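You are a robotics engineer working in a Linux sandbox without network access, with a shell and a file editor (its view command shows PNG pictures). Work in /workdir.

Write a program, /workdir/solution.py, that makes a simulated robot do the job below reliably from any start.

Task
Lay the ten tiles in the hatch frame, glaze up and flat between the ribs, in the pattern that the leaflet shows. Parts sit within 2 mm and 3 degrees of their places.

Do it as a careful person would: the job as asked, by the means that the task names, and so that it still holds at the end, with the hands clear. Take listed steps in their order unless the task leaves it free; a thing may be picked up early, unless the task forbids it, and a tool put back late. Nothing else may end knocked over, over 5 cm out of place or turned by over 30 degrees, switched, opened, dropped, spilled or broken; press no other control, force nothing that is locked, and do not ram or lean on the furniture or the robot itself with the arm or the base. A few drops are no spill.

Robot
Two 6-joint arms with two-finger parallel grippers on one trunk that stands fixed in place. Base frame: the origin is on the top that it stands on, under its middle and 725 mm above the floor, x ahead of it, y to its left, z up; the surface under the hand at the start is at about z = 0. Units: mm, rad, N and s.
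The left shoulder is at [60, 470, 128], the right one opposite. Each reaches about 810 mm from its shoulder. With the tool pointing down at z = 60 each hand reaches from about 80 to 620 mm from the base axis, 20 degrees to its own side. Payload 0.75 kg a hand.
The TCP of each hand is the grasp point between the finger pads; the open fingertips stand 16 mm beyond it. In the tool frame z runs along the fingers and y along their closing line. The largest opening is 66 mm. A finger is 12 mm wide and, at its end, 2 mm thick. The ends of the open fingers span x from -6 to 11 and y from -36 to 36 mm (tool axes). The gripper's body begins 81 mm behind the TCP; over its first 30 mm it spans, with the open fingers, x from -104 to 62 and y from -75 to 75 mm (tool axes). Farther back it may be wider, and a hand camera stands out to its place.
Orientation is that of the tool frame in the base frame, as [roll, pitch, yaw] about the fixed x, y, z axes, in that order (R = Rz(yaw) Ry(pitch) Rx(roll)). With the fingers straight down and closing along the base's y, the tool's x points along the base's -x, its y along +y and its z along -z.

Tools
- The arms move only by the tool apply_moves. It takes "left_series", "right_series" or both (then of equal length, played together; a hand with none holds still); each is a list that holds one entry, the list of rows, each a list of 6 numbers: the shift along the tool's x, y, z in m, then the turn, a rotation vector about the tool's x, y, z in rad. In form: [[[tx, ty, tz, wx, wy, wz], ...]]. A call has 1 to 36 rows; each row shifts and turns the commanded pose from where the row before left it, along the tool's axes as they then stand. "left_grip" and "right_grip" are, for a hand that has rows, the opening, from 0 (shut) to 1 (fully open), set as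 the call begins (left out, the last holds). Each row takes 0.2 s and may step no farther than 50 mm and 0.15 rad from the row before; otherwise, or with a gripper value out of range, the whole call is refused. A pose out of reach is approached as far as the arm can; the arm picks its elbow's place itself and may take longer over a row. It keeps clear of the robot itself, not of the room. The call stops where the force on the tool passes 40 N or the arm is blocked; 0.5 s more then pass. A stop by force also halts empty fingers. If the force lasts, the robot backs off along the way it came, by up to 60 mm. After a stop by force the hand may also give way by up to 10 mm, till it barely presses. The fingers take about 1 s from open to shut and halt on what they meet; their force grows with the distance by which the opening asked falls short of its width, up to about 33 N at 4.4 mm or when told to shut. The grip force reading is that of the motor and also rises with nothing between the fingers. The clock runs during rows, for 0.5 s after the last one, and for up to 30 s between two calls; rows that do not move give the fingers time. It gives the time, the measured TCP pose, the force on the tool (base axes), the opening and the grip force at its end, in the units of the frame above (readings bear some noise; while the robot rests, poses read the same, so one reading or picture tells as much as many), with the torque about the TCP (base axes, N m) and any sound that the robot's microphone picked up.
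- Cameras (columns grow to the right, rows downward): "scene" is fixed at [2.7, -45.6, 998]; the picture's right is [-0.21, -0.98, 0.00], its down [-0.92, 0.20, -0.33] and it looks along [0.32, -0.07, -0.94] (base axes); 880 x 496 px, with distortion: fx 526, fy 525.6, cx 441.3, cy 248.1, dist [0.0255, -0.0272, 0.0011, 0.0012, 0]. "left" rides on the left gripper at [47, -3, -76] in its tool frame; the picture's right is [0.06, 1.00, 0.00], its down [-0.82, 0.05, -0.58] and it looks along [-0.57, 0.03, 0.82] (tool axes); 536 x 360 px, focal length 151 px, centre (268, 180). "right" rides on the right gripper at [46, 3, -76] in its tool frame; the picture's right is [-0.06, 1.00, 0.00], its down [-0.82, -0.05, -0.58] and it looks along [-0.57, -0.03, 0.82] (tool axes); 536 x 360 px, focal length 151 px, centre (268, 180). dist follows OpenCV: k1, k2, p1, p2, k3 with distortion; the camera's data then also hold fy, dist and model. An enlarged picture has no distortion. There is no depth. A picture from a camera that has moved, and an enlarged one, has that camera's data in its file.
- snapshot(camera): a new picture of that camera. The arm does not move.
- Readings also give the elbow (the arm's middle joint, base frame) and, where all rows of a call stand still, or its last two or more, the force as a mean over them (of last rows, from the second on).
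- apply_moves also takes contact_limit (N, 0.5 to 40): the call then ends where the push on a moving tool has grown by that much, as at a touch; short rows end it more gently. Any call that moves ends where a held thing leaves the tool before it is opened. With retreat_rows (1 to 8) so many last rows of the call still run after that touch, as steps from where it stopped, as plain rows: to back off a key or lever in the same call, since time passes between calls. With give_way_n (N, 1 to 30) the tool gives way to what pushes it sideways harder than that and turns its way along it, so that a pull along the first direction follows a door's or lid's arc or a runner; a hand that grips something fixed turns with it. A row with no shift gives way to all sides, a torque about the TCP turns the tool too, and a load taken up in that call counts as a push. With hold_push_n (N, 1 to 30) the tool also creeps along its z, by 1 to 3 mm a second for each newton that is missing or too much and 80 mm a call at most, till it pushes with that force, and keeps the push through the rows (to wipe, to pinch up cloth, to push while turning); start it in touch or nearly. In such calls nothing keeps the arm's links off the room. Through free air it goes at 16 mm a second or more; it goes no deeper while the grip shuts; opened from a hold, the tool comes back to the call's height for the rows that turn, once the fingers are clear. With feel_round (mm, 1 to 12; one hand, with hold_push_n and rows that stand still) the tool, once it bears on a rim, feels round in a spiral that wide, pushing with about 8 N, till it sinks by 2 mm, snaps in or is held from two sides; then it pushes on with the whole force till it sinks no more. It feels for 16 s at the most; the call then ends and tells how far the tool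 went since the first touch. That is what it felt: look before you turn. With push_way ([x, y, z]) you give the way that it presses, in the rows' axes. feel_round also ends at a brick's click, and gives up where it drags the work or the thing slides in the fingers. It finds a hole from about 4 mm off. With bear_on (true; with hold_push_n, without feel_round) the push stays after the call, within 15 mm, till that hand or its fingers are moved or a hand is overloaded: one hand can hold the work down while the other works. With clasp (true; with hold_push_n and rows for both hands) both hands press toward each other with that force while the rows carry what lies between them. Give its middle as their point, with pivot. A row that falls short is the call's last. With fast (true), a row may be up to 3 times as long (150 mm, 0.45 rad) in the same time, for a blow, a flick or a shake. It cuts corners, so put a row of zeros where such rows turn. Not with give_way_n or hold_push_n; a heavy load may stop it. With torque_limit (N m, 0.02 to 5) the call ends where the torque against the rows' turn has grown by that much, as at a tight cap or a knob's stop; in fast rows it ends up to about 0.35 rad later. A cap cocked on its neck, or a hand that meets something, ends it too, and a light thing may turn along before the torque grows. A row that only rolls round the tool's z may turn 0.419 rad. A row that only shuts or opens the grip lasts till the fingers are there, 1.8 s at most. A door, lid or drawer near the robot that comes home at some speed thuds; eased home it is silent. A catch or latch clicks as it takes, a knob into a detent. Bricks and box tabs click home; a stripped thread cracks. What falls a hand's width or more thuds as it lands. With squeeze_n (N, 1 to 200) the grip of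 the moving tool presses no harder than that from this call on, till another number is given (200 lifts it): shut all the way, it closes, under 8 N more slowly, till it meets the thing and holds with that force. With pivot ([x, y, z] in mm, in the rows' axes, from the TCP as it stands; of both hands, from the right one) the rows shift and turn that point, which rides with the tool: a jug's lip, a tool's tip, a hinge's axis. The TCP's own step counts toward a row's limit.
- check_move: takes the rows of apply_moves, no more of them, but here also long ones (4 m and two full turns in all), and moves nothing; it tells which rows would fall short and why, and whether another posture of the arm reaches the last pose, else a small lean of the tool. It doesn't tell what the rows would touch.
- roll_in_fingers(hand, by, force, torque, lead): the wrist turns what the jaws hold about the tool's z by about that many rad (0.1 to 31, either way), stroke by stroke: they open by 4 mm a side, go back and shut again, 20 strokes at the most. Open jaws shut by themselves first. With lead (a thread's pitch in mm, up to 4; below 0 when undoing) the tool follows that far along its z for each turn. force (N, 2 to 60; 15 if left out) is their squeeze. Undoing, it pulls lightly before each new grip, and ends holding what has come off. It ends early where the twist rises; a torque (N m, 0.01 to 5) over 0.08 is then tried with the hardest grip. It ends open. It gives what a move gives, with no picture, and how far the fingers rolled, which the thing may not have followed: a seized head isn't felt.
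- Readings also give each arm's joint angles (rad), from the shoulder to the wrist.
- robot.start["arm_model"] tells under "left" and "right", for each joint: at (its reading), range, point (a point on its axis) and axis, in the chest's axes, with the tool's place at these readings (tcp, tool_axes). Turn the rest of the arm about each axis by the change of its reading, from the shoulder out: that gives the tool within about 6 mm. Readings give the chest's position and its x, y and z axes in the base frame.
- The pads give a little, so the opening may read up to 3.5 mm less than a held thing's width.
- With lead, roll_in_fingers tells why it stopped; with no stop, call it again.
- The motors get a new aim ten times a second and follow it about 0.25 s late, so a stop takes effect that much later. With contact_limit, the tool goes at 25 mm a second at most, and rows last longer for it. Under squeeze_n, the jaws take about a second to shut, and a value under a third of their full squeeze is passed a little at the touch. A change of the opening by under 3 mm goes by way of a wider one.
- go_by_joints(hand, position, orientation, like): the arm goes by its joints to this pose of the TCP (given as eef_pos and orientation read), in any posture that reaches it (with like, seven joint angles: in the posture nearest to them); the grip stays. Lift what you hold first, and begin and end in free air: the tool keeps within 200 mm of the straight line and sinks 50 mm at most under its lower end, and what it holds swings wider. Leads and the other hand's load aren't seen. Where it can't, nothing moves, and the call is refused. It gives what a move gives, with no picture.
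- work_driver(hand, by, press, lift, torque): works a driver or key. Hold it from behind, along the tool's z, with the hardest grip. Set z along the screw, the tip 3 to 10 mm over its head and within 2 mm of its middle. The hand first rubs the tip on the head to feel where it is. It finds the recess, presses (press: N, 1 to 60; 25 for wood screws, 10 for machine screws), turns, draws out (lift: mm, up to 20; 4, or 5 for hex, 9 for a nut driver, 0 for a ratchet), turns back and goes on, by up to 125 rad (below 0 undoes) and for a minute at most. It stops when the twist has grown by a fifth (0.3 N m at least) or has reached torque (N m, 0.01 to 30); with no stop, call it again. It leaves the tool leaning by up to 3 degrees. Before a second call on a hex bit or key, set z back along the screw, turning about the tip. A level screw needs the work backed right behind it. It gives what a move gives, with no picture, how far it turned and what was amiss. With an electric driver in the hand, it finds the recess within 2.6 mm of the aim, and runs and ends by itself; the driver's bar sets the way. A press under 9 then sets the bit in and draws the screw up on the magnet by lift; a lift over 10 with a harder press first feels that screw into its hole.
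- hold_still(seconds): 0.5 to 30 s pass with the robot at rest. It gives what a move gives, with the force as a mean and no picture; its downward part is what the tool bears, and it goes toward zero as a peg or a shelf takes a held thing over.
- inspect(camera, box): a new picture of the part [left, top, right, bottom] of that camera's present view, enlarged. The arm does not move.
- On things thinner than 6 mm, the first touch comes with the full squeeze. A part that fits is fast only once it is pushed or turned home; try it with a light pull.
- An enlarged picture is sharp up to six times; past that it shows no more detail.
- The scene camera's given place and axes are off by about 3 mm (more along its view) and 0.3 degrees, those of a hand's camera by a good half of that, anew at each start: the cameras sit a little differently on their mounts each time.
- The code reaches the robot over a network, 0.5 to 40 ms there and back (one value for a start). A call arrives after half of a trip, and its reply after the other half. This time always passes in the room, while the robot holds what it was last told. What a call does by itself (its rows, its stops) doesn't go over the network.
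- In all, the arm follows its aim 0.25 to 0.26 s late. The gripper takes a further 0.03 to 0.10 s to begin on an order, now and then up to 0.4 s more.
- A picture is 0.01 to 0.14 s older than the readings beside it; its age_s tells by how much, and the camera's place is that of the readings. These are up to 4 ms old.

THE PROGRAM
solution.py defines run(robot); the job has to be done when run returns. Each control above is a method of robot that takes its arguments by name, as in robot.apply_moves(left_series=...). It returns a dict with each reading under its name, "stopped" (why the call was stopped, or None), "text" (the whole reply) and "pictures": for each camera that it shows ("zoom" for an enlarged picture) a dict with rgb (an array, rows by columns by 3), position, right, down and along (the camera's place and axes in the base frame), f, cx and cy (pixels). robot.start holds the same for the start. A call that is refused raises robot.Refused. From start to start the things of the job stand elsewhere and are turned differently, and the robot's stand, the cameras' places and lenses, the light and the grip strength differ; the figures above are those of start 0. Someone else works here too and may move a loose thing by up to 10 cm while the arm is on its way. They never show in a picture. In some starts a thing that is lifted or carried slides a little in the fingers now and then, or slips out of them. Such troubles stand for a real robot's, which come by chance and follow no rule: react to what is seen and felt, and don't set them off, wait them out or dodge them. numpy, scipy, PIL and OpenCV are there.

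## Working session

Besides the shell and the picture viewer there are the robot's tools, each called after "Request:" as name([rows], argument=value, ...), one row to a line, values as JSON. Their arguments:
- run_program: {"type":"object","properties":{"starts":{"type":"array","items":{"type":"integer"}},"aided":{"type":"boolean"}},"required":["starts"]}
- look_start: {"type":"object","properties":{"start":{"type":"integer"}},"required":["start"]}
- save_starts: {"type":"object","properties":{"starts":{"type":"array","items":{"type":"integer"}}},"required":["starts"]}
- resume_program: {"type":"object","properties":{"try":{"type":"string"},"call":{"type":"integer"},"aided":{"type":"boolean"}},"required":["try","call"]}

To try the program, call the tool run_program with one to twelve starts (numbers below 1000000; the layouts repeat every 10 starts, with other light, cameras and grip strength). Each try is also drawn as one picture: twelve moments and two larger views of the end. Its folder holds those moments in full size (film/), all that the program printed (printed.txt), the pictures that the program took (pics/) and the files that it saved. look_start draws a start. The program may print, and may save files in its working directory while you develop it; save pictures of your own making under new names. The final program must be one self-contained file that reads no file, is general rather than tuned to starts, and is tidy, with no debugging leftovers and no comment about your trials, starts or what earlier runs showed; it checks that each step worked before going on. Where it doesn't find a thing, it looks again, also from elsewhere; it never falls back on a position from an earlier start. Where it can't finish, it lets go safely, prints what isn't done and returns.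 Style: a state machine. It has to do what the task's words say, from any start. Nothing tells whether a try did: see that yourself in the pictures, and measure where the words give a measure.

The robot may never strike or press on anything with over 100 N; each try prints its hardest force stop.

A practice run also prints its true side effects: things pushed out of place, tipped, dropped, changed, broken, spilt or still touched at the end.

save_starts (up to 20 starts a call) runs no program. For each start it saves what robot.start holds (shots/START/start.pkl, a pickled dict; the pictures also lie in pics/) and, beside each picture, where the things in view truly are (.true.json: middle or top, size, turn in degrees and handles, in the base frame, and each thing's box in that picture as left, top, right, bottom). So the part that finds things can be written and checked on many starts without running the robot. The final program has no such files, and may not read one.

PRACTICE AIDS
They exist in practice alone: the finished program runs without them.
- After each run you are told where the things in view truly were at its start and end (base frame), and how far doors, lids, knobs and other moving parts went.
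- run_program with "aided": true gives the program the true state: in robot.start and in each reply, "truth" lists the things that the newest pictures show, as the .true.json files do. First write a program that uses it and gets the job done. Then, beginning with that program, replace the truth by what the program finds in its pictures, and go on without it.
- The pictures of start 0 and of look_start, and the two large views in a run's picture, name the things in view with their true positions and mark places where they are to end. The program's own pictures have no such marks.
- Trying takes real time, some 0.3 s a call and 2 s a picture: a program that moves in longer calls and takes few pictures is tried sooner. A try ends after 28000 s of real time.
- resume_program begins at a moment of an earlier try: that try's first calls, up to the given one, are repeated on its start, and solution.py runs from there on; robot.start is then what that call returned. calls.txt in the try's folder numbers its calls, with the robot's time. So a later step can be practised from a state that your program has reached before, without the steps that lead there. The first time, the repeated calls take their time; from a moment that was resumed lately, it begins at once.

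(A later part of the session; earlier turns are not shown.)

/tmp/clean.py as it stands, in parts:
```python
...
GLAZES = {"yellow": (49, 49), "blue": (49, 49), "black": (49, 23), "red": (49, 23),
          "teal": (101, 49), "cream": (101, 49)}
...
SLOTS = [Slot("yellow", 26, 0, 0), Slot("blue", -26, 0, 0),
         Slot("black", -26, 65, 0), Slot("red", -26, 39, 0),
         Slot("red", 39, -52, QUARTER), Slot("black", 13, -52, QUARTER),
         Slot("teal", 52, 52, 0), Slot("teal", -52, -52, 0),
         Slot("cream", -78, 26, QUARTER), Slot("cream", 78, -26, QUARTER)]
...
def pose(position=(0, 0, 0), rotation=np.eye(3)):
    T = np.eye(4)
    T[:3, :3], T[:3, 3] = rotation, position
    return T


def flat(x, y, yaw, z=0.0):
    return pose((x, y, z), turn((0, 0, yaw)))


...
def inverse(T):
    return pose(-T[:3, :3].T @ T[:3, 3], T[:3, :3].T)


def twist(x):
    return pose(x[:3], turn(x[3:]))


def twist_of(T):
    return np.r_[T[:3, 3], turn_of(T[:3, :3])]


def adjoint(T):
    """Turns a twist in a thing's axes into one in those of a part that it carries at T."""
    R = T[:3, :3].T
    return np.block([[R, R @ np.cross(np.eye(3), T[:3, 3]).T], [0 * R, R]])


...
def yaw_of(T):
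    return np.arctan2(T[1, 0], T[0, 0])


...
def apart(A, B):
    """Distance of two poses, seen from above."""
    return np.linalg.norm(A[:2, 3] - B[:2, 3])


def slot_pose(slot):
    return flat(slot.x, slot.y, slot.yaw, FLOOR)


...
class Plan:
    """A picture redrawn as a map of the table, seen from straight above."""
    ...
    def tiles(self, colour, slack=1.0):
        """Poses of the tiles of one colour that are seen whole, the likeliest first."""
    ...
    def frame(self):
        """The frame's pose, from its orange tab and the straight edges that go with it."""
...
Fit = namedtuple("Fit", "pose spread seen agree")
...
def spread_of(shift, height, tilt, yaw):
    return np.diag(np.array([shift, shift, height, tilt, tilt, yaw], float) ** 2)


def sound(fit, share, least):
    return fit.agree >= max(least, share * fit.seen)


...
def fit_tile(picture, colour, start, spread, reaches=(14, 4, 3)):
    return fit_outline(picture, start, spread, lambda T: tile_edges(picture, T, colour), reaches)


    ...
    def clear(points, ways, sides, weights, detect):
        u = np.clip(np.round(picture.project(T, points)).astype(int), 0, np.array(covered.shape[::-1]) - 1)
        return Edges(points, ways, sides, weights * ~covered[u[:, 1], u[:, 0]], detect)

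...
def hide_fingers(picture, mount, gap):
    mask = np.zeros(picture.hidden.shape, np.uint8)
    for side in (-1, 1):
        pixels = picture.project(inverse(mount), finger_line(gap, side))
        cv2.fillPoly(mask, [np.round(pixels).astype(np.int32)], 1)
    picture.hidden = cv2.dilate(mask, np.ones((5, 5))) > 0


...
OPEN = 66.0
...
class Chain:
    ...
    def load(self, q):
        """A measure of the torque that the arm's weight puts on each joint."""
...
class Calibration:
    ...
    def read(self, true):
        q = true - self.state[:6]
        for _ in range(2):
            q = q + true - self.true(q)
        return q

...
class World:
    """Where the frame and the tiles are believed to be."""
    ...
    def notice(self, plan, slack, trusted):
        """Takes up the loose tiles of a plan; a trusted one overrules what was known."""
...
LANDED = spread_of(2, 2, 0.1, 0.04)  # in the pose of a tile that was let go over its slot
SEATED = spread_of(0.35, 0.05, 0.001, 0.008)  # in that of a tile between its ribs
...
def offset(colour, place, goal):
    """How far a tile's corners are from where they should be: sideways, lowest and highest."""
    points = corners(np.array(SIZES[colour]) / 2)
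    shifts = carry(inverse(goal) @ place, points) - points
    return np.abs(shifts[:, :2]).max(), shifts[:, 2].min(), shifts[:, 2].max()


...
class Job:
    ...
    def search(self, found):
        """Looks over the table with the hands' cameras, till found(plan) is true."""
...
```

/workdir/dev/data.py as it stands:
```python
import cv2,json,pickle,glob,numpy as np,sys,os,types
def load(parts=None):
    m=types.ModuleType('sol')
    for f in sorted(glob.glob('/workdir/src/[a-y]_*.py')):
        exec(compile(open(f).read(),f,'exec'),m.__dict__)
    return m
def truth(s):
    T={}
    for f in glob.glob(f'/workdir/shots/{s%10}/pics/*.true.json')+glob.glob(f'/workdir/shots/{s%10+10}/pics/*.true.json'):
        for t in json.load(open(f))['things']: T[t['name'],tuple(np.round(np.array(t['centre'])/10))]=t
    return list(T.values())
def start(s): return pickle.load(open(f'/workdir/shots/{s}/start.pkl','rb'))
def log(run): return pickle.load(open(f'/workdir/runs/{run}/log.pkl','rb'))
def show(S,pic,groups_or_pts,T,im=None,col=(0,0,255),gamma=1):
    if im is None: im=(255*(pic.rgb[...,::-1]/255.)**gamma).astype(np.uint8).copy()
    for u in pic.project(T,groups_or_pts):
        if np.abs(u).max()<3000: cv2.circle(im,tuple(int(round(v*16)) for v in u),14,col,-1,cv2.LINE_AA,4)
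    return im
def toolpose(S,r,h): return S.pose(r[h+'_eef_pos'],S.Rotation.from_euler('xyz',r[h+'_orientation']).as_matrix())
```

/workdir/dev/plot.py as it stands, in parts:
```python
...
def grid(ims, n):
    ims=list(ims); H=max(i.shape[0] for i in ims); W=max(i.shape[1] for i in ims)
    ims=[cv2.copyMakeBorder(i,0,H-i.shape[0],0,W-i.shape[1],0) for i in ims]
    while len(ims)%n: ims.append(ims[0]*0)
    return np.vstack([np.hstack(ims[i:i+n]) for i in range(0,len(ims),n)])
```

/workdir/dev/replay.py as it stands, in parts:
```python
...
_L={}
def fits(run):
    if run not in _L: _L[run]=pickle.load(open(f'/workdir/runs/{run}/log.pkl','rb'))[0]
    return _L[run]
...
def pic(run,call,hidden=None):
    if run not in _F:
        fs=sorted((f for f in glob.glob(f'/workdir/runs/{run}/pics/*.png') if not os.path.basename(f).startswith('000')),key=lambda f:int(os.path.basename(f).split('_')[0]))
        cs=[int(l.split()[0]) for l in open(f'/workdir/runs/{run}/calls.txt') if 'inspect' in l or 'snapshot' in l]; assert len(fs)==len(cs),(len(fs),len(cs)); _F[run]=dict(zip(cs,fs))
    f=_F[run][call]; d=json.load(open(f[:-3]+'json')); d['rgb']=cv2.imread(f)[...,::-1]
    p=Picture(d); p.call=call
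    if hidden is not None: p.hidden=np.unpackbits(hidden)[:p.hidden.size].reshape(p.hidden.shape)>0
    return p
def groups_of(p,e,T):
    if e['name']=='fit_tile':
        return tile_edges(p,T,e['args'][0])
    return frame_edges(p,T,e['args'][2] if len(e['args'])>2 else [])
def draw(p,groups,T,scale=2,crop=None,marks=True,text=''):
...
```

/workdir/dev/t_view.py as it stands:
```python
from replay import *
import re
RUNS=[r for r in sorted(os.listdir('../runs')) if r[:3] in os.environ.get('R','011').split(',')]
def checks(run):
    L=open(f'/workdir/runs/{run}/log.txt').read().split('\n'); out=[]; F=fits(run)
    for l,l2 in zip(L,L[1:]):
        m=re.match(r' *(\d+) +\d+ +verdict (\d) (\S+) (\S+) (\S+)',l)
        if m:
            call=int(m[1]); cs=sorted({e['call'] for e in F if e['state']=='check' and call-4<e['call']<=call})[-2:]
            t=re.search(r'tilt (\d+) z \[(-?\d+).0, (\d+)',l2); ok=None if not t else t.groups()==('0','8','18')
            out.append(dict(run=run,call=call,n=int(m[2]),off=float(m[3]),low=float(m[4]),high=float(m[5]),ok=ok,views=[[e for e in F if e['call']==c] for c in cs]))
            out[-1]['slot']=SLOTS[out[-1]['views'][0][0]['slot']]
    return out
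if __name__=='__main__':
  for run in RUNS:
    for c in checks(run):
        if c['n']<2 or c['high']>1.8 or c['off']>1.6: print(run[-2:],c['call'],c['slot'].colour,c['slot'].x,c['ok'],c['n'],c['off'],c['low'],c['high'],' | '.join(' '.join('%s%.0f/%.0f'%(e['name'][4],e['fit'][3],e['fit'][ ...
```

```bash
cd /workdir && awk '$1<=30' runs/028_start1500/log.txt | cut -c1-200; grep APPROACH runs/028_start1500/log.txt | cut -c1-170; ls runs/028_start1500/pics | head -40 | tr '\n' ' '
```

```text
   0     0 SURVEY 
   1     0     fingers 41/41 moved [ 4.9  0.6  0.1 -0.1 -0.1 -0. ]
   2     3       drive r [  -9.  -236.7  -72.9] miss [ 1.  -0.9 -2.1] at [ 301.  -517.7  217.9] gap 66.0
   3     3     fingers 41/42 moved [-1.3  0.4 -1.9  0.  -0.1 -0. ]
   4     5       drive l [-93.7  47.6  31.1] miss [ 1.6  0.5 -1.5] at [301.6 517.7 218.5] gap 66.1
   6    11       drive l [ 61.4 -37.1 -48.5] miss [ 0.2 -1.3  1. ] at [363.2 479.3 171. ] gap 66.1
   9    24       drive l [   3.2 -318.8   -1. ] miss [ 0.3  0.9 -0.4] at [366.6 161.4 169.6] gap 66.1
  12    35       drive l [-128.    -1.7    0.4] miss [-2.1  0.4 -0.5] at [236.5 160.  169.5] gap 66.1
  14    42       drive l [ 63.5 357.2  50.5] miss [-5.  -0.4 -0.3] at [295.  516.9 219.7] gap 66.1
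  15    48       drive r [-62.4 358.  -47.9] miss [-1.1  1.7 -0.7] at [ 237.4 -157.9  169.3] gap 66.0
  18    59       drive r [128.9  -2.5   0.7] miss [-0.9 -1.1 -1. ] at [ 365.4 -161.5  169. ] gap 66.0
  19    59 CALIBRATE loose 10 frame [ 285.1 -190.2    0.     0.     0.   -88. ]
  20    66       drive r [ -65.4 -355.3   51. ] miss [-2.7  1.7 -1.8] at [ 297.3 -515.1  218.2] gap 66.0
  21    72       drive l [ -30.  -572.4 -109.7] miss [-2.4 -0.9  1. ] at [262.6 -56.4 111. ] gap 66.1
  22    72     frame 162/166 moved [-1.3  4.1  0.3 -0.4 -0.5  2.5]
  23    79       drive l [ 38.3 573.1 108.4] miss [-2.9 -0.9 -0.7] at [297.1 516.4 219.3] gap 66.1
  24    85       drive r [  -1.8  293.5 -108.2] miss [ 0.2  1.7 -1. ] at [ 295.6 -219.8  109. ] gap 66.0
  25    85     frame 229/283 moved [ 2.8  4.3 -3.8  2.1 -3.1  3.6]
  25    85     frame 282/283 moved [-1.2 -1.8  8.2  2.2 -0.9  0.1]
  25    85 CHOOSE 
  26    92       drive r [  -1.1 -307.9  110.6] miss [-2.8  0.7  0.1] at [ 297.1 -516.   220. ] gap 66.0
  26    92 APPROACH Slot(colour='yellow', x=26, y=0, yaw=0) left <yellow> [287.4 180.2   0. ] r=369 direct=False width 49 grip [0. 0. 5. 0. 0. 0.] ODD []
  27    96       drive l [  -0.1 -355.5 -157.6] miss [-0.  -0.4 -1.6] at [297.2 160.1  60. ] gap 66.1
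  28    96     tile 106/106 moved [ 0.1 -0.1  0.1  0.1  0.  -1.9]
  28    96 GRASP  ODD []
  29    98       drive l [-11.7  22.9 -40.8] miss [ 2.  -1.8  2.6] at [287.9 180.8  21.6] gap 66.1
  30    98     tile 98/98 moved [-0.3 -0.7  0.4  0.1 -0.1  0. ]
  26    92 APPROACH Slot(colour='yellow', x=26, y=0, yaw=0) left <yellow> [287.4 180.2   0. ] r=369 direct=False width 49 grip [0. 0. 5. 0. 0. 0.] ODD []
  44   122 APPROACH Slot(colour='yellow', x=26, y=0, yaw=0) right <yellow> [190.   0.   0.] r=487 direct=True width 49 grip [  0.   0.   5.   0.   0. 180.] ODD [('square'
  60   152 APPROACH Slot(colour='yellow', x=26, y=0, yaw=0) right <yellow> [182.9  -3.2   4. ] r=483 direct=True width 49 grip [  0.   0.   5.  -0.  -0. -90.] ODD [('squa
  76   184 APPROACH Slot(colour='yellow', x=26, y=0, yaw=0) right <yellow> [176.3  -3.3   4. ] r=481 direct=True width 49 grip [  0.   0.   5.  -0.  -0. -90.] ODD [('squa
  92   215 APPROACH Slot(colour='yellow', x=26, y=0, yaw=0) right <yellow> [167.8  -5.2   4. ] r=477 direct=True width 49 grip [  0.   0.   5.  -0.  -0. -90.] ODD [('squa
 121   253 APPROACH Slot(colour='blue', x=-26, y=0, yaw=0) right <blue> [ 211.3 -460.5    0. ] r=152 direct=True width 49 grip [ 0.   0.   5.   6.3 -6.3 89.8] ODD []
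 149   285 APPROACH Slot(colour='black', x=-26, y=65, yaw=0) right <black> [ 379.7 -447.1    0. ] r=321 direct=True width 49 grip [ 0.  0.  5.  0.  0. 90.] ODD []
 189   338 APPROACH Slot(colour='red', x=-26, y=39, yaw=0) right <red> [ 374.8 -347.     0. ] r=338 direct=True width 49 grip [  0.   0.   5.  -0.  -0. -90.] ODD []
 212   370 APPROACH Slot(colour='red', x=-26, y=39, yaw=0) right <red> [ 323.1 -157.2    9.1] r=409 direct=True width 49 grip [  0.   0.   5.  -0.  -0. -90.] ODD []
 225   395 APPROACH Slot(colour='red', x=39, y=-52, yaw=1.5707963267948966) left <red> [176.5 113.5   0. ] r=375 direct=False width 49 grip [ 0.  0.  5.  0.  0. 90.] ODD 
 252   431 APPROACH Slot(colour='red', x=39, y=-52, yaw=1.5707963267948966) right <red> [175.  45.   0.] r=527 direct=True width 23 grip [  0.   0.   5.   0.   0. 180.] O
 284   479 APPROACH Slot(colour='black', x=13, y=-52, yaw=1.5707963267948966) left <black> [350.6  89.6   0. ] r=479 direct=False width 23 grip [0. 0. 5. 0. 0. 0.] ODD []
 305   515 APPROACH Slot(colour='black', x=13, y=-52, yaw=1.5707963267948966) right <black> [175.  45.   0.] r=527 direct=True width 49 grip [ 0.  0.  5.  0.  0. 90.] ODD
 338   561 APPROACH Slot(colour='teal', x=52, y=52, yaw=0) right <teal> [ 260.6 -356.3    0. ] r=230 direct=True width 49 grip [  0.   0.   5.   0.   0. 180.] ODD []
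 370   603 APPROACH Slot(colour='teal', x=-52, y=-52, yaw=0) left <teal> [520.5  83.7   0. ] r=601 direct=False width 49 grip [0. 0. 5. 0. 0. 0.] ODD []
 391   640 APPROACH Slot(colour='teal', x=-52, y=-52, yaw=0) right <teal> [175.  60.   0.] r=542 direct=True width 49 grip [0. 0. 5. 0. 0. 0.] ODD []
 420   677 APPROACH Slot(colour='cream', x=-78, y=26, yaw=1.5707963267948966) right <cream> [247.3  -7.7   0. ] r=499 direct=True width 49 grip [  0.   0.   5.   0.   0. 
 445   705 APPROACH Slot(colour='cream', x=-78, y=26, yaw=1.5707963267948966) right <cream> [ 308.7 -105.8    8.9] r=441 direct=True width 49 grip [  0.   0.   5.   0.   
 456   731 APPROACH Slot(colour='cream', x=-78, y=26, yaw=1.5707963267948966) right <cream> [ 308.5 -105.6    8.7] r=441 direct=True width 49 grip [  0.   0.   5.   0.   
 469   757 APPROACH Slot(colour='cream', x=78, y=-26, yaw=1.5707963267948966) right <cream> [ 469.2 -465.5    0. ] r=409 direct=True width 49 grip [0. 0. 5. 0. 0. 0.] ODD
000_left.json 000_left.png 000_right.json 000_right.png 000_scene.json 000_scene.png 001_zoom.json 001_zoom.png 003_zoom.json 003_zoom.png 005_scene.json 005_scene.png 008_left.json 008_left.png 013_left.json 013_left.png 018_left.json 018_left.png 023_right.json 023_right.png 028_right.json 028_right.png 033_zoom.json 033_zoom.png 038_zoom.json 038_zoom.png 042_zoom.json 042_zoom.png 045_zoom.json 045_zoom.png 047_zoom.json 047_zoom.png 049_zoom.json 049_zoom.png 054_zoom.json 054_zoom.png 065_zoom.json 065_zoom.png 067_zoom.json 067_zoom.png 
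```

```bash
cd /workdir/dev && python3 - <<'E'
from replay import *
run='028_start1500'
cs=[int(l.split()[0]) for l in open(f'/workdir/runs/{run}/calls.txt') if 'snapshot' in l][:7]
print(cs)
ims=[cv2.resize(pic(run,c).rgb[...,::-1].astype(np.uint8),(660,400)) for c in cs]+[cv2.resize(pic(run,c).rgb[...,::-1].astype(np.uint8),(660,400)) for c in (38,46)]
cv2.imwrite('/workdir/v/a.png',grid(ims,3))
E
```

```text
[5, 7, 10, 13, 16, 19, 59]
```

View /workdir/v/a.png

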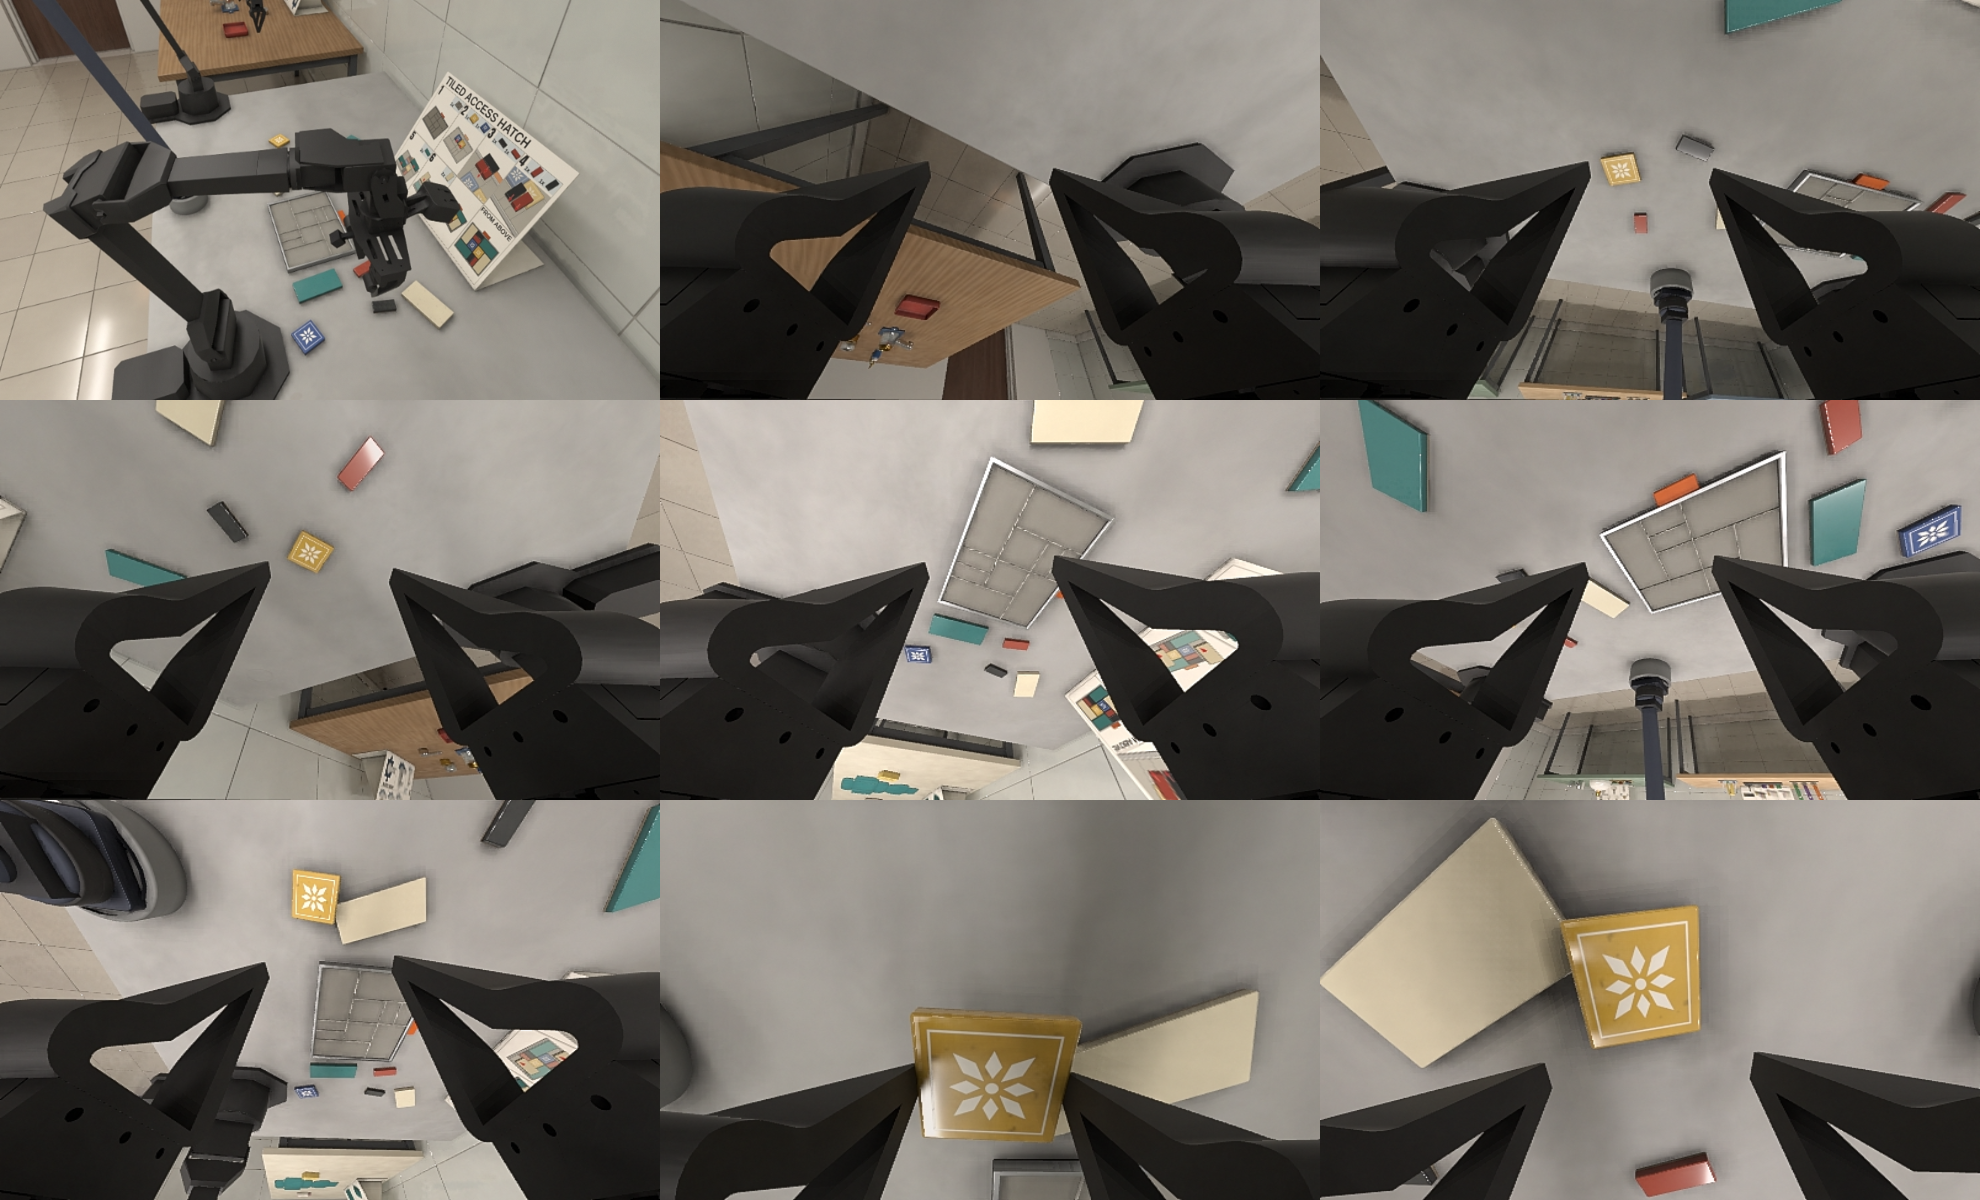

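```bash
cd /workdir/dev && python3 - <<'E'
from replay import *
cases=[('028_start120450',513),('028_start120450',515),('028_start8505',465),('028_start8505',467),('028_start5123',446),('028_start5123',448),('028_start2741',512),('028_start2741',514)]
ims=[]
for run,call in cases:
    e=[e for e in fits(run) if e['call']==call and e['name']=='fit_tile'][0]; p=pic(run,call,e['hidden']); T=e['fit'][0]
    p.rgb=255*(p.rgb/255)**0.6
    q=pic(run,call,e['hidden'])
    g=groups_of(q,e,T)
    ims.append(draw(p,g,T,3,(470,440),True,f"{run[-7:]} {call} {e['fit'][3]:.0f}/{e['fit'][2]:.0f}"))
cv2.imwrite('/workdir/v/a.png',grid(ims,4))
E
```

```text
(no output)
```

View /workdir/v/a.png

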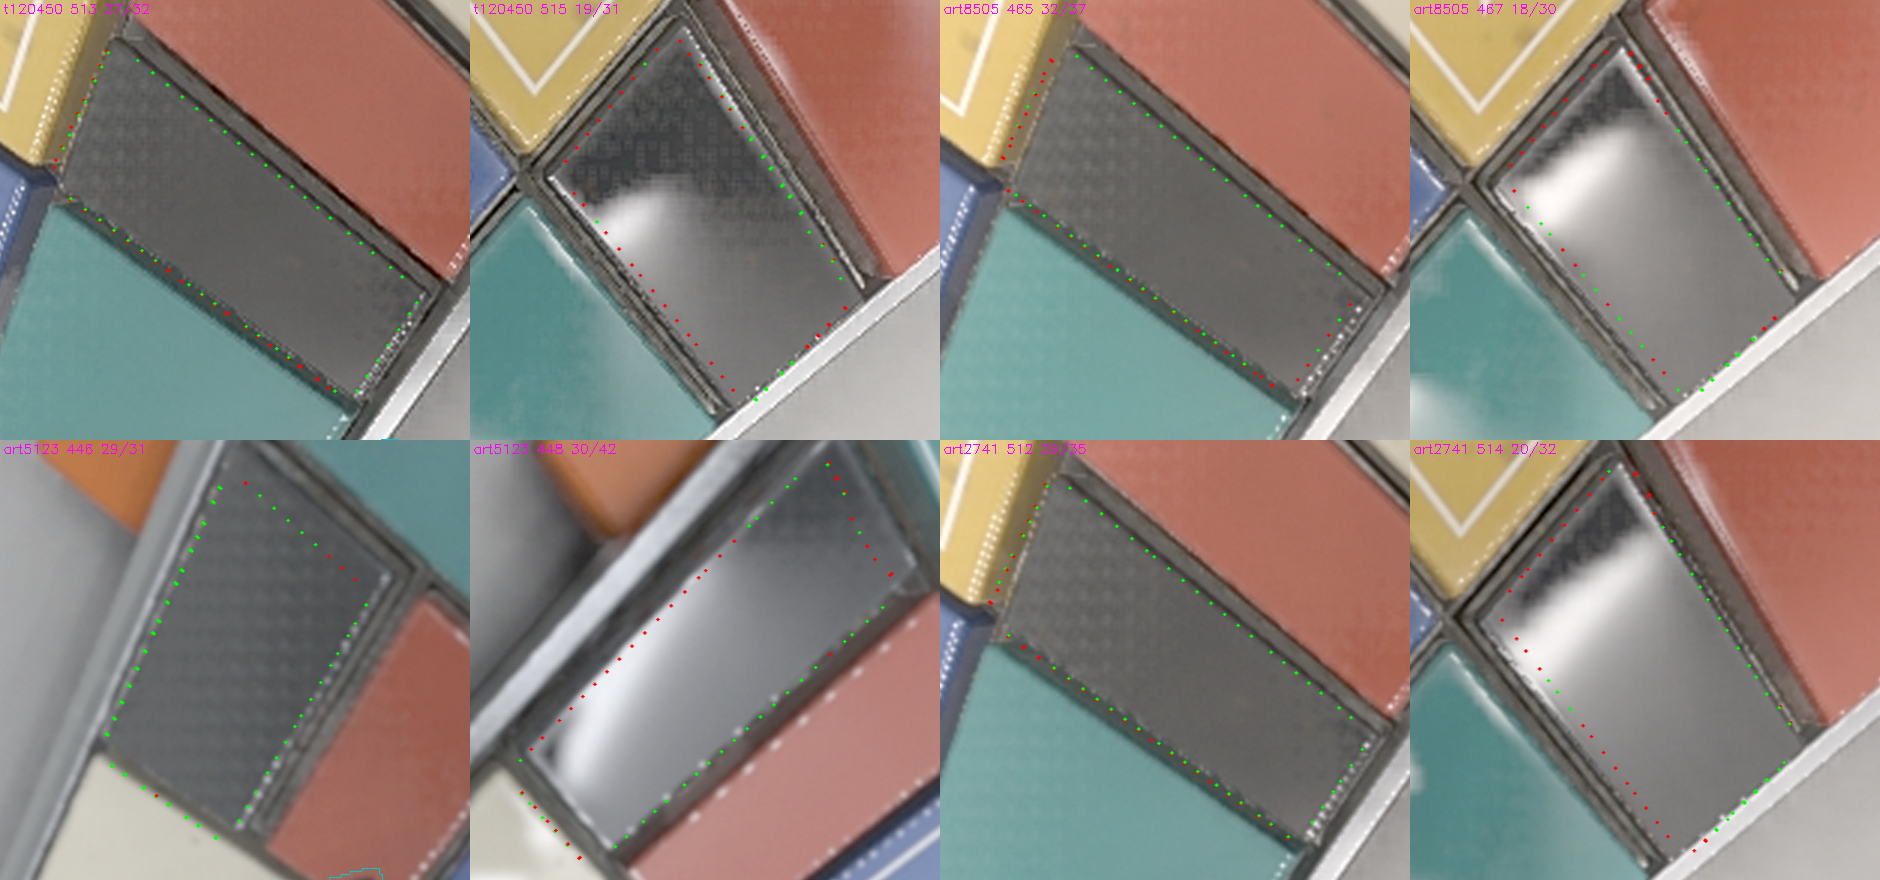

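```bash
cd /workdir && grep -c "TRUE black" runs/0[12]*/log.txt 2>/dev/null | awk -F: '{split($1,a,"/"); split(a[2],b,"_"); n[b[1]]+=$2} END{for(k in n) print k, n[k]}' | sort | tr '\n' ';'; echo; grep -H "TRUE black" runs/0[12]*/log.txt | grep -v "tilt 0 z \[8.0, 18.0\]" | cut -c1-170; cat dev/t_check2.py | head -50; nproc
```

```text
010 39;011 43;014 56;015 8;016 11;017 0;018 10;019 87;023 8;024 34;025 0;026 82;028 47;
runs/010_start11/log.txt: 357   444    TRUE black tilt 9 z [8.0, 21.0] at [-0.2  1.1] mends 0 -> mend
runs/010_start14/log.txt: 387   602    TRUE black tilt 13 z [8.0, 29.0] at [ 6.8 -0.3] mends 0 -> mend
runs/010_start14/log.txt: 396   617    TRUE black tilt 14 z [8.0, 30.0] at [10.4 -0.3] mends 1 -> mend
runs/010_start14/log.txt: 406   633    TRUE black tilt 16 z [8.0, 31.0] at [15.9 -1.4] mends 2 -> mend
runs/010_start14/log.txt: 416   649    TRUE black tilt 21 z [8.0, 36.0] at [23.4 -3.6] mends 3 -> mend
runs/016_start64/log.txt:  83   177    TRUE black tilt 3 z [8.0, 21.0] at [-2.6  0.2] rubs 0 -> rub_in NO
runs/016_start66/log.txt: 447   920    TRUE black tilt 10 z [8.0, 22.0] at [-0.6  2.1] rubs 0 -> rub_in NO
runs/018_start61/log.txt: 123   250    TRUE black tilt 6 z [8.0, 20.0] at [-0.1  0.8] rubs 0 -> rub_in NO
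runs/019_start70/log.txt: 123   197    TRUE black tilt 8 z [8.0, 21.0] at [-0.   0.4] rubs 0 -> rub_in NO
runs/026_start136/log.txt: 383   706    TRUE black tilt 90 z [8.0, 31.0] at [-0.6 -7.2] rubs 0 -> rub_in NO
runs/026_start136/log.txt: 394   724    TRUE black tilt 90 z [8.0, 31.0] at [ 0.3 -6.9] rubs 1 -> rub_in NO
runs/026_start136/log.txt: 405   742    TRUE black tilt 90 z [8.0, 31.0] at [ 0.3 -6.9] rubs 2 -> rub_in NO
runs/026_start136/log.txt: 417   761    TRUE black tilt 117 z [8.0, 33.0] at [  0.9 -10.8] rubs 3 -> choose NO
from t_view import *
import t_check, time
def cases():
    C=[]
    for run in RUNS:
        for c in checks(run): C.append((run,c['call'],c['slot'],c['ok'],[[e for e in v if e['name']=='fit_frame'] for v in c['views']]))
    for run in ['010_start10','010_start11','010_start14','010_start16']:
        for call,col,tilt,z,views in t_check.checks(run): C.append((run,call,SLOTS[views[0][0]['slot']],(tilt,z)==(0,18),views))
    out=[]
    for run,call,slot,ok,views in C:
        V=[]
        for v in views:
            f=Fit(*v[0]['fit'])
            if not sound(f,.6,18): f=max((Fit(*e['fit']) for e in v),key=merit)
            if sound(f,.6,18): V.append((v[0]['call'],v[0]['mount'],f))
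        if len(V)==2 and (slot.colour=='black' or not ok or len(out)%3==0): out.append((run,call,slot,ok,V))
        elif len(V)==2: out.append(None)
    return [o for o in out if o]
def seq(col,goal,V,prior):
    place,spread,n,m=goal,prior,0,0
    for p,f in V:
        both=spread+4*adjoint(place)@f.spread@adjoint(place).T+spread_of(.15,.15,.002,.002); fit=fit_tile(p,col,f.pose@place,both); m+=merit(fit)
        if sound(fit,.56,10):
            gain=spread@np.linalg.inv(both); place=place@twist(gain@twist_of(inverse(f.pose@place)@fit.pose)); spread=spread-gain@(both-fit.spread)@gain.T; n+=1
    return (n,*offset(col,place,goal),m)
if __name__=='__main__':
    R=[]; t0=time.time()
    for run,call,slot,ok,V in cases():
        P=[]
        for c,mount,f in V: p=pic(run,c); hide_fingers(p,mount,OPEN); P.append((p,f))
        g=slot_pose(slot); a=seq(slot.colour,g,P,LANDED); b=seq(slot.colour,g,P[::-1],LANDED); s=seq(slot.colour,g,P,SEATED)
        R.append((run,call,slot.colour,slot.x,ok,a,b,s))
    pickle.dump(R,open('../v/chk.pkl','wb')); print(len(R),time.time()-t0)
    for r in R:
        if not r[4] or r[2]=='black' and (r[5][0]<2 or r[5][3]>1.9): print(r[0][2:3],r[0][-2:],*r[1:5],np.array(r[5]),np.array(r[6]),'seated merit %.0f'%r[7][4],r[7][0])
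2
```

```bash
cd /workdir/dev && cat > t_chk4.py <<'E'
from replay import *
import re,time
def checks(run):
    """(call, slot, seated truly, review?, rubs, views)"""
    F=fits(run); out=[]; review=False
    L=open(f'/workdir/runs/{run}/log.txt').read().split('\n')
    for l in L:
        if re.match(r' *\d+ +\d+ REVIEW',l): review=True
        m=re.match(r' *(\d+) +\d+ +TRUE (\w+) tilt (\d+) z \[(-?\d+).0, (\d+).0\] at \[(.*)\] rubs (\d+)',l)
        if m:
            c=int(m[1]); E=[e for e in F if e['state']=='check' and c-4<=e['call']<=c]
            calls=sorted({e['call'] for e in E if e['name']=='fit_tile'}); V=[]
            for k in calls:
                fr=[e for e in E if e['call']==k and e['name']=='fit_frame']
                f=Fit(*fr[0]['fit'])
                if not sound(f,.6,18): f=max((Fit(*e['fit']) for e in fr),key=merit)
                V.append((k,fr[0]['mount'],f))
            if len(V)==2: out.append((run,c,SLOTS[E[0]['slot']],(m[3],m[5])==('0','18'),review,int(m[7]),V))
    return out
def seq(col,goal,V,prior):
    place,spread,n,sh=goal,prior,0,[]
    for p,f in V:
        both=spread+4*adjoint(place)@f.spread@adjoint(place).T+spread_of(.15,.15,.002,.002); fit=fit_tile(p,col,f.pose@place,both); sh.append(fit.agree/max(1,fit.seen))
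        if sound(fit,.56,10):
            gain=spread@np.linalg.inv(both); place=place@twist(gain@twist_of(inverse(f.pose@place)@fit.pose)); spread=spread-gain@(both-fit.spread)@gain.T; n+=1
    return (n,*offset(col,place,goal),*sh)
PRI={'landed':LANDED,'l4':LANDED/4,'l9':LANDED/9,'seated':SEATED}
if __name__=='__main__':
    runs=[os.path.basename(os.path.dirname(f)) for f in sorted(glob.glob('/workdir/runs/0*/log.pkl')) if os.path.basename(os.path.dirname(f))[:3] in ('016','018','019','023','024','026','028')]
    R=[]; t0=time.time()
    for run in runs:
        try: C=checks(run)
        except Exception as e: print(run,e); continue
        for run,call,slot,ok,review,rubs,V in C:
            if slot.colour!='black': 
                if review and not ok: print('real problem in review',run,call,slot)
                continue
            P=[]
            for c,mount,f in V: p=pic(run,c); hide_fingers(p,mount,OPEN); P.append((p,f))
            R.append((run,call,slot.x,ok,review,rubs,{k:seq('black',slot_pose(slot),P,v) for k,v in PRI.items()}))
        _=__import__('replay')._L.clear()
    pickle.dump(R,open('../v/chk4.pkl','wb')); print(len(R),time.time()-t0)
E
timeout 560 python3 t_chk4.py
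```

```text
256 92.10907220840454
```

```bash
cd /workdir/dev && python3 - <<'E'
import pickle,numpy as np
np.set_printoptions(precision=2,suppress=True,linewidth=200)
R=pickle.load(open('../v/chk4.pkl','rb'))
for k in R[0][6]:
    for review in (False,True):
        A=np.array([r[6][k] for r in R if r[3] and r[4]==review])
        print(k,'review' if review else 'first ',len(A),'sights0/1/2',[(A[:,0]==n).sum() for n in range(3)],'off p50/90/97/max',np.percentile(A[:,1],[50,90,97,100]),'high',np.percentile(A[:,3],[50,90,97,100]),'best share p3/10',np.percentile(A[:,4:].max(1),[0,3,10]))
    for r in R:
        if not r[3]: print('    riding',r[0],r[1],np.array(r[6][k]))
E
```

```text
landed first  155 sights0/1/2 [np.int64(9), np.int64(23), np.int64(123)] off p50/90/97/max [0.68 1.36 2.25 5.35] high [1.26 3.1  4.31 5.35] best share p3/10 [0.   0.17 0.73]
landed review 100 sights0/1/2 [np.int64(0), np.int64(12), np.int64(88)] off p50/90/97/max [1.14 2.27 2.88 3.7 ] high [2.11 4.42 5.58 5.96] best share p3/10 [0.58 0.65 0.7 ]
    riding 019_start70 123 [2.   1.27 0.2  1.92 0.96 0.85]
l4 first  155 sights0/1/2 [np.int64(9), np.int64(18), np.int64(128)] off p50/90/97/max [0.48 0.83 1.02 2.24] high [0.73 1.64 1.85 2.47] best share p3/10 [0.   0.13 0.73]
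l4 review 100 sights0/1/2 [np.int64(0), np.int64(17), np.int64(83)] off p50/90/97/max [0.58 1.17 1.41 1.95] high [1.01 1.57 1.98 2.35] best share p3/10 [0.58 0.65 0.71]
    riding 019_start70 123 [2.   1.17 0.24 1.72 0.96 0.82]
l9 first  155 sights0/1/2 [np.int64(9), np.int64(18), np.int64(128)] off p50/90/97/max [0.41 0.71 0.87 1.05] high [0.54 1.29 1.45 1.57] best share p3/10 [0.   0.15 0.69]
l9 review 100 sights0/1/2 [np.int64(0), np.int64(16), np.int64(84)] off p50/90/97/max [0.51 1.07 1.31 1.77] high [0.78 1.21 1.5  1.98] best share p3/10 [0.56 0.65 0.69]
    riding 019_start70 123 [2.   1.05 0.35 1.34 0.96 0.78]
seated first  155 sights0/1/2 [np.int64(10), np.int64(28), np.int64(117)] off p50/90/97/max [0.31 0.52 0.68 0.77] high [0.   0.02 0.02 0.02] best share p3/10 [0.   0.14 0.67]
seated review 100 sights0/1/2 [np.int64(1), np.int64(29), np.int64(70)] off p50/90/97/max [0.34 0.67 0.85 0.88] high [0.01 0.02 0.02 0.03] best share p3/10 [0.53 0.63 0.67]
    riding 019_start70 123 [2.   0.8  0.02 0.02 0.85 0.76]
```

```bash
cd /workdir/dev && ls ../runs/026_start136 ../runs/016_start64 ../runs/018_start61 ../runs/016_start66 | tr '\n' ' '; python3 - <<'E'
from t_chk4 import *
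for run in ['026_start136','016_start64','016_start66','018_start61']:
    try: F=fits(run)
    except Exception as e: print(run,e); continue
    print(run,len(F),[(c[1],c[2].colour,c[3]) for c in checks(run)][:30])
E
cd ..; grep -h "TRUE" runs/0{16,18,19,23,24,26,28}*/log.txt | awk '{ok=($6==0); r=$0; sub(/.*rubs /,"",r); split(r,a," "); key=($4=="black"?"black":"other") " rubs" (a[1]>2?3:a[1]); n[key]++; if(!ok) b[key]++} END{for(k in n) print k, n[k], b[k]+0}' | sort
```

```text
../runs/016_start64: calls.txt film film.png log.pkl log.txt pics printed.txt solution.py  ../runs/016_start66: calls.txt film film.png log.pkl log.txt pics printed.txt solution.py  ../runs/018_start61: calls.txt film film.png log.pkl log.txt pics printed.txt solution.py  ../runs/026_start136: calls.txt film film.png log.pkl log.txt pics printed.txt solution.py 026_start136 429 [(80, 'yellow', True), (91, 'yellow', True), (151, 'blue', True), (210, 'black', True), (342, 'yellow', True), (349, 'blue', True), (356, 'black', True), (383, 'red', False), (394, 'red', False), (405, 'red', False), (417, 'red', False), (657, 'red', True), (785, 'black', True)]
016_start64 202 [(83, 'yellow', False), (93, 'yellow', True), (147, 'blue', True), (201, 'black', True), (258, 'red', True), (327, 'red', True), (392, 'black', True)]
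016_start66 471 [(78, 'yellow', True), (90, 'yellow', True), (190, 'blue', False), (201, 'blue', False), (237, 'blue', True), (353, 'black', True), (447, 'red', False), (456, 'red', True), (466, 'red', True), (551, 'red', True), (617, 'black', True)]
018_start61 250 [(123, 'yellow', False), (133, 'yellow', True), (205, 'blue', True), (276, 'black', True), (378, 'red', True), (388, 'red', True), (457, 'red', True), (534, 'black', True)]
black rubs0 82 5
black rubs1 81 1
black rubs2 55 1
black rubs3 61 1
other rubs0 308 14
other rubs1 243 2
other rubs2 32 0
other rubs3 12 0
```

```bash
cd /workdir/dev && python3 - <<'E'
s=open('t_chk4.py').read()
s=s.replace("""if len(V)==2: out.append((run,c,SLOTS[E[0]['slot']],""","""t=[e for e in E if e['name']=='fit_tile']
            if len(V)==2: g=inverse(V[0][2].pose)@t[0]['args'][1]
            if len(V)==2: out.append((run,c,min(SLOTS,key=lambda s:apart(slot_pose(s),g)),""")
open('t_chk4.py','w').write(s)
E
timeout 560 python3 t_chk4.py; python3 - <<'E'
import pickle,numpy as np
np.set_printoptions(precision=2,suppress=True,linewidth=200)
R=pickle.load(open('../v/chk4.pkl','rb'))
for k in R[0][6]:
    for review in (False,True):
        A=np.array([r[6][k] for r in R if r[3] and r[4]==review])
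        print(k,'review' if review else 'first ',len(A),'sights0/1/2',[int((A[:,0]==n).sum()) for n in range(3)],'off p50/90/97/max',np.percentile(A[:,1],[50,90,97,100]),'high',np.percentile(A[:,3],[50,90,97,100]),'best share p3/10',np.percentile(A[:,4:].max(1),[0,3,10]))
    for r in R:
        if not r[3]: print('    riding',r[0],r[1],np.array(r[6][k]))
E
```

```text
279 115.33141708374023
landed first  171 sights0/1/2 [1, 14, 156] off p50/90/97/max [0.72 1.37 2.2  5.35] high [1.33 3.17 4.19 5.35] best share p3/10 [0.27 0.7  0.77]
landed review 100 sights0/1/2 [0, 12, 88] off p50/90/97/max [1.14 2.27 2.88 3.7 ] high [2.11 4.42 5.58 5.96] best share p3/10 [0.58 0.65 0.7 ]
    riding 016_start64 83 [2.   1.84 0.28 2.59 0.71 0.8 ]
    riding 016_start66 447 [2.   2.17 0.3  3.05 0.7  0.88]
    riding 018_start61 123 [ 2.    0.91 -0.07  1.98  0.92  0.82]
    riding 019_start70 123 [2.   1.27 0.2  1.92 0.96 0.85]
    riding 026_start136 383 [ 2.    0.59 -5.25  0.15  0.76  0.77]
    riding 026_start136 394 [ 2.    0.87 -5.1   0.81  0.82  0.68]
    riding 026_start136 405 [ 2.    2.62 -4.21 -2.22  0.82  0.7 ]
    riding 026_start136 417 [ 1.    2.46 -3.21 -1.01  0.45  0.78]
l4 first  171 sights0/1/2 [1, 9, 161] off p50/90/97/max [0.53 0.93 1.11 2.24] high [0.85 1.68 1.95 2.75] best share p3/10 [0.2  0.69 0.76]
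l4 review 100 sights0/1/2 [0, 17, 83] off p50/90/97/max [0.58 1.17 1.41 1.95] high [1.01 1.57 1.98 2.35] best share p3/10 [0.58 0.65 0.71]
    riding 016_start64 83 [1.   1.62 0.   0.81 0.54 0.77]
    riding 016_start66 447 [2.   1.89 0.41 2.56 0.69 0.86]
    riding 018_start61 123 [ 2.    0.92 -0.23  1.69  0.95  0.86]
    riding 019_start70 123 [2.   1.17 0.24 1.72 0.96 0.82]
    riding 026_start136 383 [ 1.    2.01 -1.53  0.02  0.81  0.19]
    riding 026_start136 394 [ 2.    0.82 -3.38 -1.89  0.81  0.63]
    riding 026_start136 405 [ 2.    2.46 -2.89 -2.18  0.78  0.79]
    riding 026_start136 417 [ 1.    0.58 -0.48  0.19  0.31  0.65]
l9 first  171 sights0/1/2 [1, 9, 161] off p50/90/97/max [0.46 0.79 0.93 1.09] high [0.57 1.33 1.46 1.57] best share p3/10 [0.24 0.68 0.75]
l9 review 100 sights0/1/2 [0, 16, 84] off p50/90/97/max [0.51 1.07 1.31 1.77] high [0.78 1.21 1.5  1.98] best share p3/10 [0.56 0.65 0.69]
    riding 016_start64 83 [ 1.    0.94 -0.25  0.61  0.51  0.77]
    riding 016_start66 447 [2.   1.49 0.27 1.14 0.71 0.91]
    riding 018_start61 123 [ 2.    0.82 -0.15  1.44  0.95  0.84]
    riding 019_start70 123 [2.   1.05 0.35 1.34 0.96 0.78]
    riding 026_start136 383 [ 1.    1.71 -1.58 -0.26  0.81  0.21]
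    riding 026_start136 394 [ 2.    0.88 -2.64 -1.45  0.78  0.62]
    riding 026_start136 405 [ 2.    0.84 -2.61 -1.32  0.84  0.6 ]
    riding 026_start136 417 [ 1.    0.5  -0.42  0.16  0.32  0.66]
seated first  171 sights0/1/2 [3, 18, 150] off p50/90/97/max [0.36 0.58 0.73 0.81] high [0.01 0.02 0.02 0.02] best share p3/10 [0.22 0.62 0.75]
seated review 100 sights0/1/2 [1, 29, 70] off p50/90/97/max [0.34 0.67 0.85 0.88] high [0.01 0.02 0.02 0.03] best share p3/10 [0.53 0.63 0.67]
    riding 016_start64 83 [1.   0.84 0.   0.   0.51 0.63]
    riding 016_start66 447 [2.   0.94 0.01 0.01 0.73 0.82]
    riding 018_start61 123 [2.   0.51 0.01 0.02 0.92 0.8 ]
    riding 019_start70 123 [2.   0.8  0.02 0.02 0.85 0.76]
    riding 026_start136 383 [ 1.    1.42 -0.01 -0.01  0.61  0.16]
    riding 026_start136 394 [ 1.    1.32 -0.01 -0.01  0.63  0.21]
    riding 026_start136 405 [ 1.    1.36 -0.01 -0.01  0.66  0.21]
    riding 026_start136 417 [ 1.    0.35 -0.   -0.    0.14  0.64]
```

```bash
cd /workdir/dev && python3 - <<'E'
from replay import *
run='028_start1500'
F=fits(run); mount={e['arm']:inverse(e['fit'][0]) for e in F if e['name']=='fit_fingers'}
w=World([flat(60,470,0),flat(60,-470,0)])
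p=pic(run,5); pl=Plan(p,p.place,None); w.frame=pl.frame(); print('frame',None if w.frame is None else twist_of(w.frame)*DEG); w.notice(pl,1.0,True)
def show(): print([(t.colour,*np.round(t.place[:2,3]).astype(int).tolist(),int(np.degrees(yaw_of(t.place)))) for t in w.loose])
show()
for c,a in ((7,'left'),(10,'left'),(13,'left'),(16,'right'),(19,'right')):
    p=pic(run,c); hide_fingers(p,mount[a],66); pl=Plan(p,p.place,w.frame)
    print(c,{k:[np.round(t[:2,3]).tolist()+[int(np.degrees(yaw_of(t)))] for t in pl.tiles(k,1.7)] for k in GLAZES})
    w.notice(pl,1.7,False); show()
E
```

```text
frame [ 285.1 -190.2    0.     0.     0.   -88. ]
[('yellow', 287, 180, 116), ('blue', 211, -461, 110), ('black', 380, -447, 168), ('red', 373, -347, 14), ('teal', 261, -357, 5), ('cream', 469, -465, 113)]
7 {'yellow': [], 'blue': [], 'black': [], 'red': [], 'teal': [], 'cream': []}
[('yellow', 287, 180, 116), ('blue', 211, -461, 110), ('black', 380, -447, 168), ('red', 373, -347, 14), ('teal', 261, -357, 5), ('cream', 469, -465, 113)]
10 {'yellow': [[283.0, 177.0, 29]], 'blue': [], 'black': [], 'red': [[178.0, 113.0, 19], [406.0, -348.0, 108]], 'teal': [], 'cream': []}
[('yellow', 287, 180, 116), ('blue', 211, -461, 110), ('black', 380, -447, 168), ('red', 373, -347, 14), ('red', 178, 113, 19), ('teal', 261, -357, 5), ('cream', 469, -465, 113)]
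13 {'yellow': [[283.0, 185.0, 29]], 'blue': [], 'black': [[349.0, 100.0, 86]], 'red': [[186.0, 124.0, 19]], 'teal': [], 'cream': []}
[('yellow', 287, 180, 116), ('blue', 211, -461, 110), ('black', 380, -447, 168), ('black', 349, 100, 86), ('red', 373, -347, 14), ('red', 178, 113, 19), ('teal', 261, -357, 5), ('cream', 469, -465, 113)]Traceback (most recent call last):
  File "<stdin>", line 9, in <module>
KeyError: 'right'
```

```bash
cd /workdir/dev && python3 - <<'E'
from replay import *
run='028_start1500'
F=fits(run); M=[inverse(e['fit'][0]) for e in F if e['name']=='fit_fingers']; mount={'right':M[0],'left':M[1]}
w=World([flat(60,470,0),flat(60,-470,0)])
p=pic(run,5); pl=Plan(p,p.place,None); w.frame=pl.frame(); w.notice(pl,1.0,True)
def show(): print([(t.colour,*np.round(t.place[:2,3]).astype(int).tolist(),int(np.degrees(yaw_of(t.place)))) for t in w.loose])
for c,a in ((7,'left'),(10,'left'),(13,'left'),(16,'right'),(19,'right')):
    p=pic(run,c); hide_fingers(p,mount[a],66); pl=Plan(p,p.place,w.frame)
    print(c,{k:[np.round(t[:2,3]).tolist()+[int(np.degrees(yaw_of(t)))] for t in pl.tiles(k,1.7)] for k in GLAZES})
    w.notice(pl,1.7,False)
show()
E
```

```text
7 {'yellow': [], 'blue': [], 'black': [], 'red': [], 'teal': [], 'cream': []}
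10 {'yellow': [[283.0, 177.0, 29]], 'blue': [], 'black': [], 'red': [[178.0, 113.0, 19], [406.0, -348.0, 108]], 'teal': [], 'cream': []}
13 {'yellow': [[283.0, 185.0, 29]], 'blue': [], 'black': [[349.0, 100.0, 86]], 'red': [[186.0, 124.0, 19]], 'teal': [], 'cream': []}
16 {'yellow': [], 'blue': [[242.0, -492.0, 110]], 'black': [[421.0, -467.0, 169]], 'red': [[406.0, -360.0, 21]], 'teal': [[286.0, -374.0, 7]], 'cream': [[528.0, -499.0, 118]]}
19 {'yellow': [], 'blue': [[228.0, -502.0, 23]], 'black': [], 'red': [[394.0, -367.0, 19]], 'teal': [[275.0, -384.0, 8], [510.0, 67.0, 126]], 'cream': []}
[('yellow', 287, 180, 116), ('blue', 211, -461, 110), ('black', 380, -447, 168), ('black', 349, 100, 86), ('red', 373, -347, 14), ('red', 178, 113, 19), ('teal', 261, -357, 5), ('teal', 510, 67, 126), ('cream', 469, -465, 113)]
```

```bash
cd /workdir && python3 - <<'E'
import re,glob,numpy as np
out=[]
for f in sorted(glob.glob('runs/0*/log.txt')):
    if f[5:8] not in('019','023','024','026','028'): continue
    L=open(f).read().split('\n')
    for i,l in enumerate(L):
        m=re.search(r'SET_DOWN hand in tile \[(.*?)\]',l)
        if not m: continue
        h=np.array(m[1].split(),float); zs=[]; bad=False
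        for k in L[i+1:i+30]:
            if re.match(r' *\d+ +\d+ [A-Z]',k): bad='CHOOSE' not in k; break
            d=re.search(r'drive .*at \[(.*?)\] gap ([\d.]+)',k)
            if d: zs.append((float(d[1].split()[2]),float(d[2])))
        if bad or len(zs)<3: continue
        g0=zs[0][1]; z=[a for a,g in zs if abs(g-g0)<3]
        out.append((z[-1]-h[2],f[5:20],l.split()[0]))
A=np.array([o[0] for o in out]); print(len(A),np.percentile(A,[0,1,5,25,50,75,95,99,100]).round(1)); print(sorted(out)[-12:])
E
```

```text
113 [-4.5 -2.7 -1.3 -0.7 -0.1  0.7  2.3  5.2  5.8]
[(np.float64(1.6000000000000005), '026_start136/lo', '728'), (np.float64(1.7000000000000002), '019_start72/log', '31'), (np.float64(1.8999999999999995), '023_start2310/l', '594'), (np.float64(1.9000000000000004), '026_start68/log', '226'), (np.float64(2.1999999999999993), '019_start74/log', '92'), (np.float64(2.3), '026_start134/lo', '685'), (np.float64(2.4000000000000004), '023_start2310/l', '147'), (np.float64(2.9000000000000004), '026_start139/lo', '292'), (np.float64(4.1000000000000005), '019_start74/log', '167'), (np.float64(5.199999999999999), '026_start136/lo', '329'), (np.float64(5.200000000000001), '028_start120450', '96'), (np.float64(5.799999999999999), '028_start1500/l', '36')]
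```

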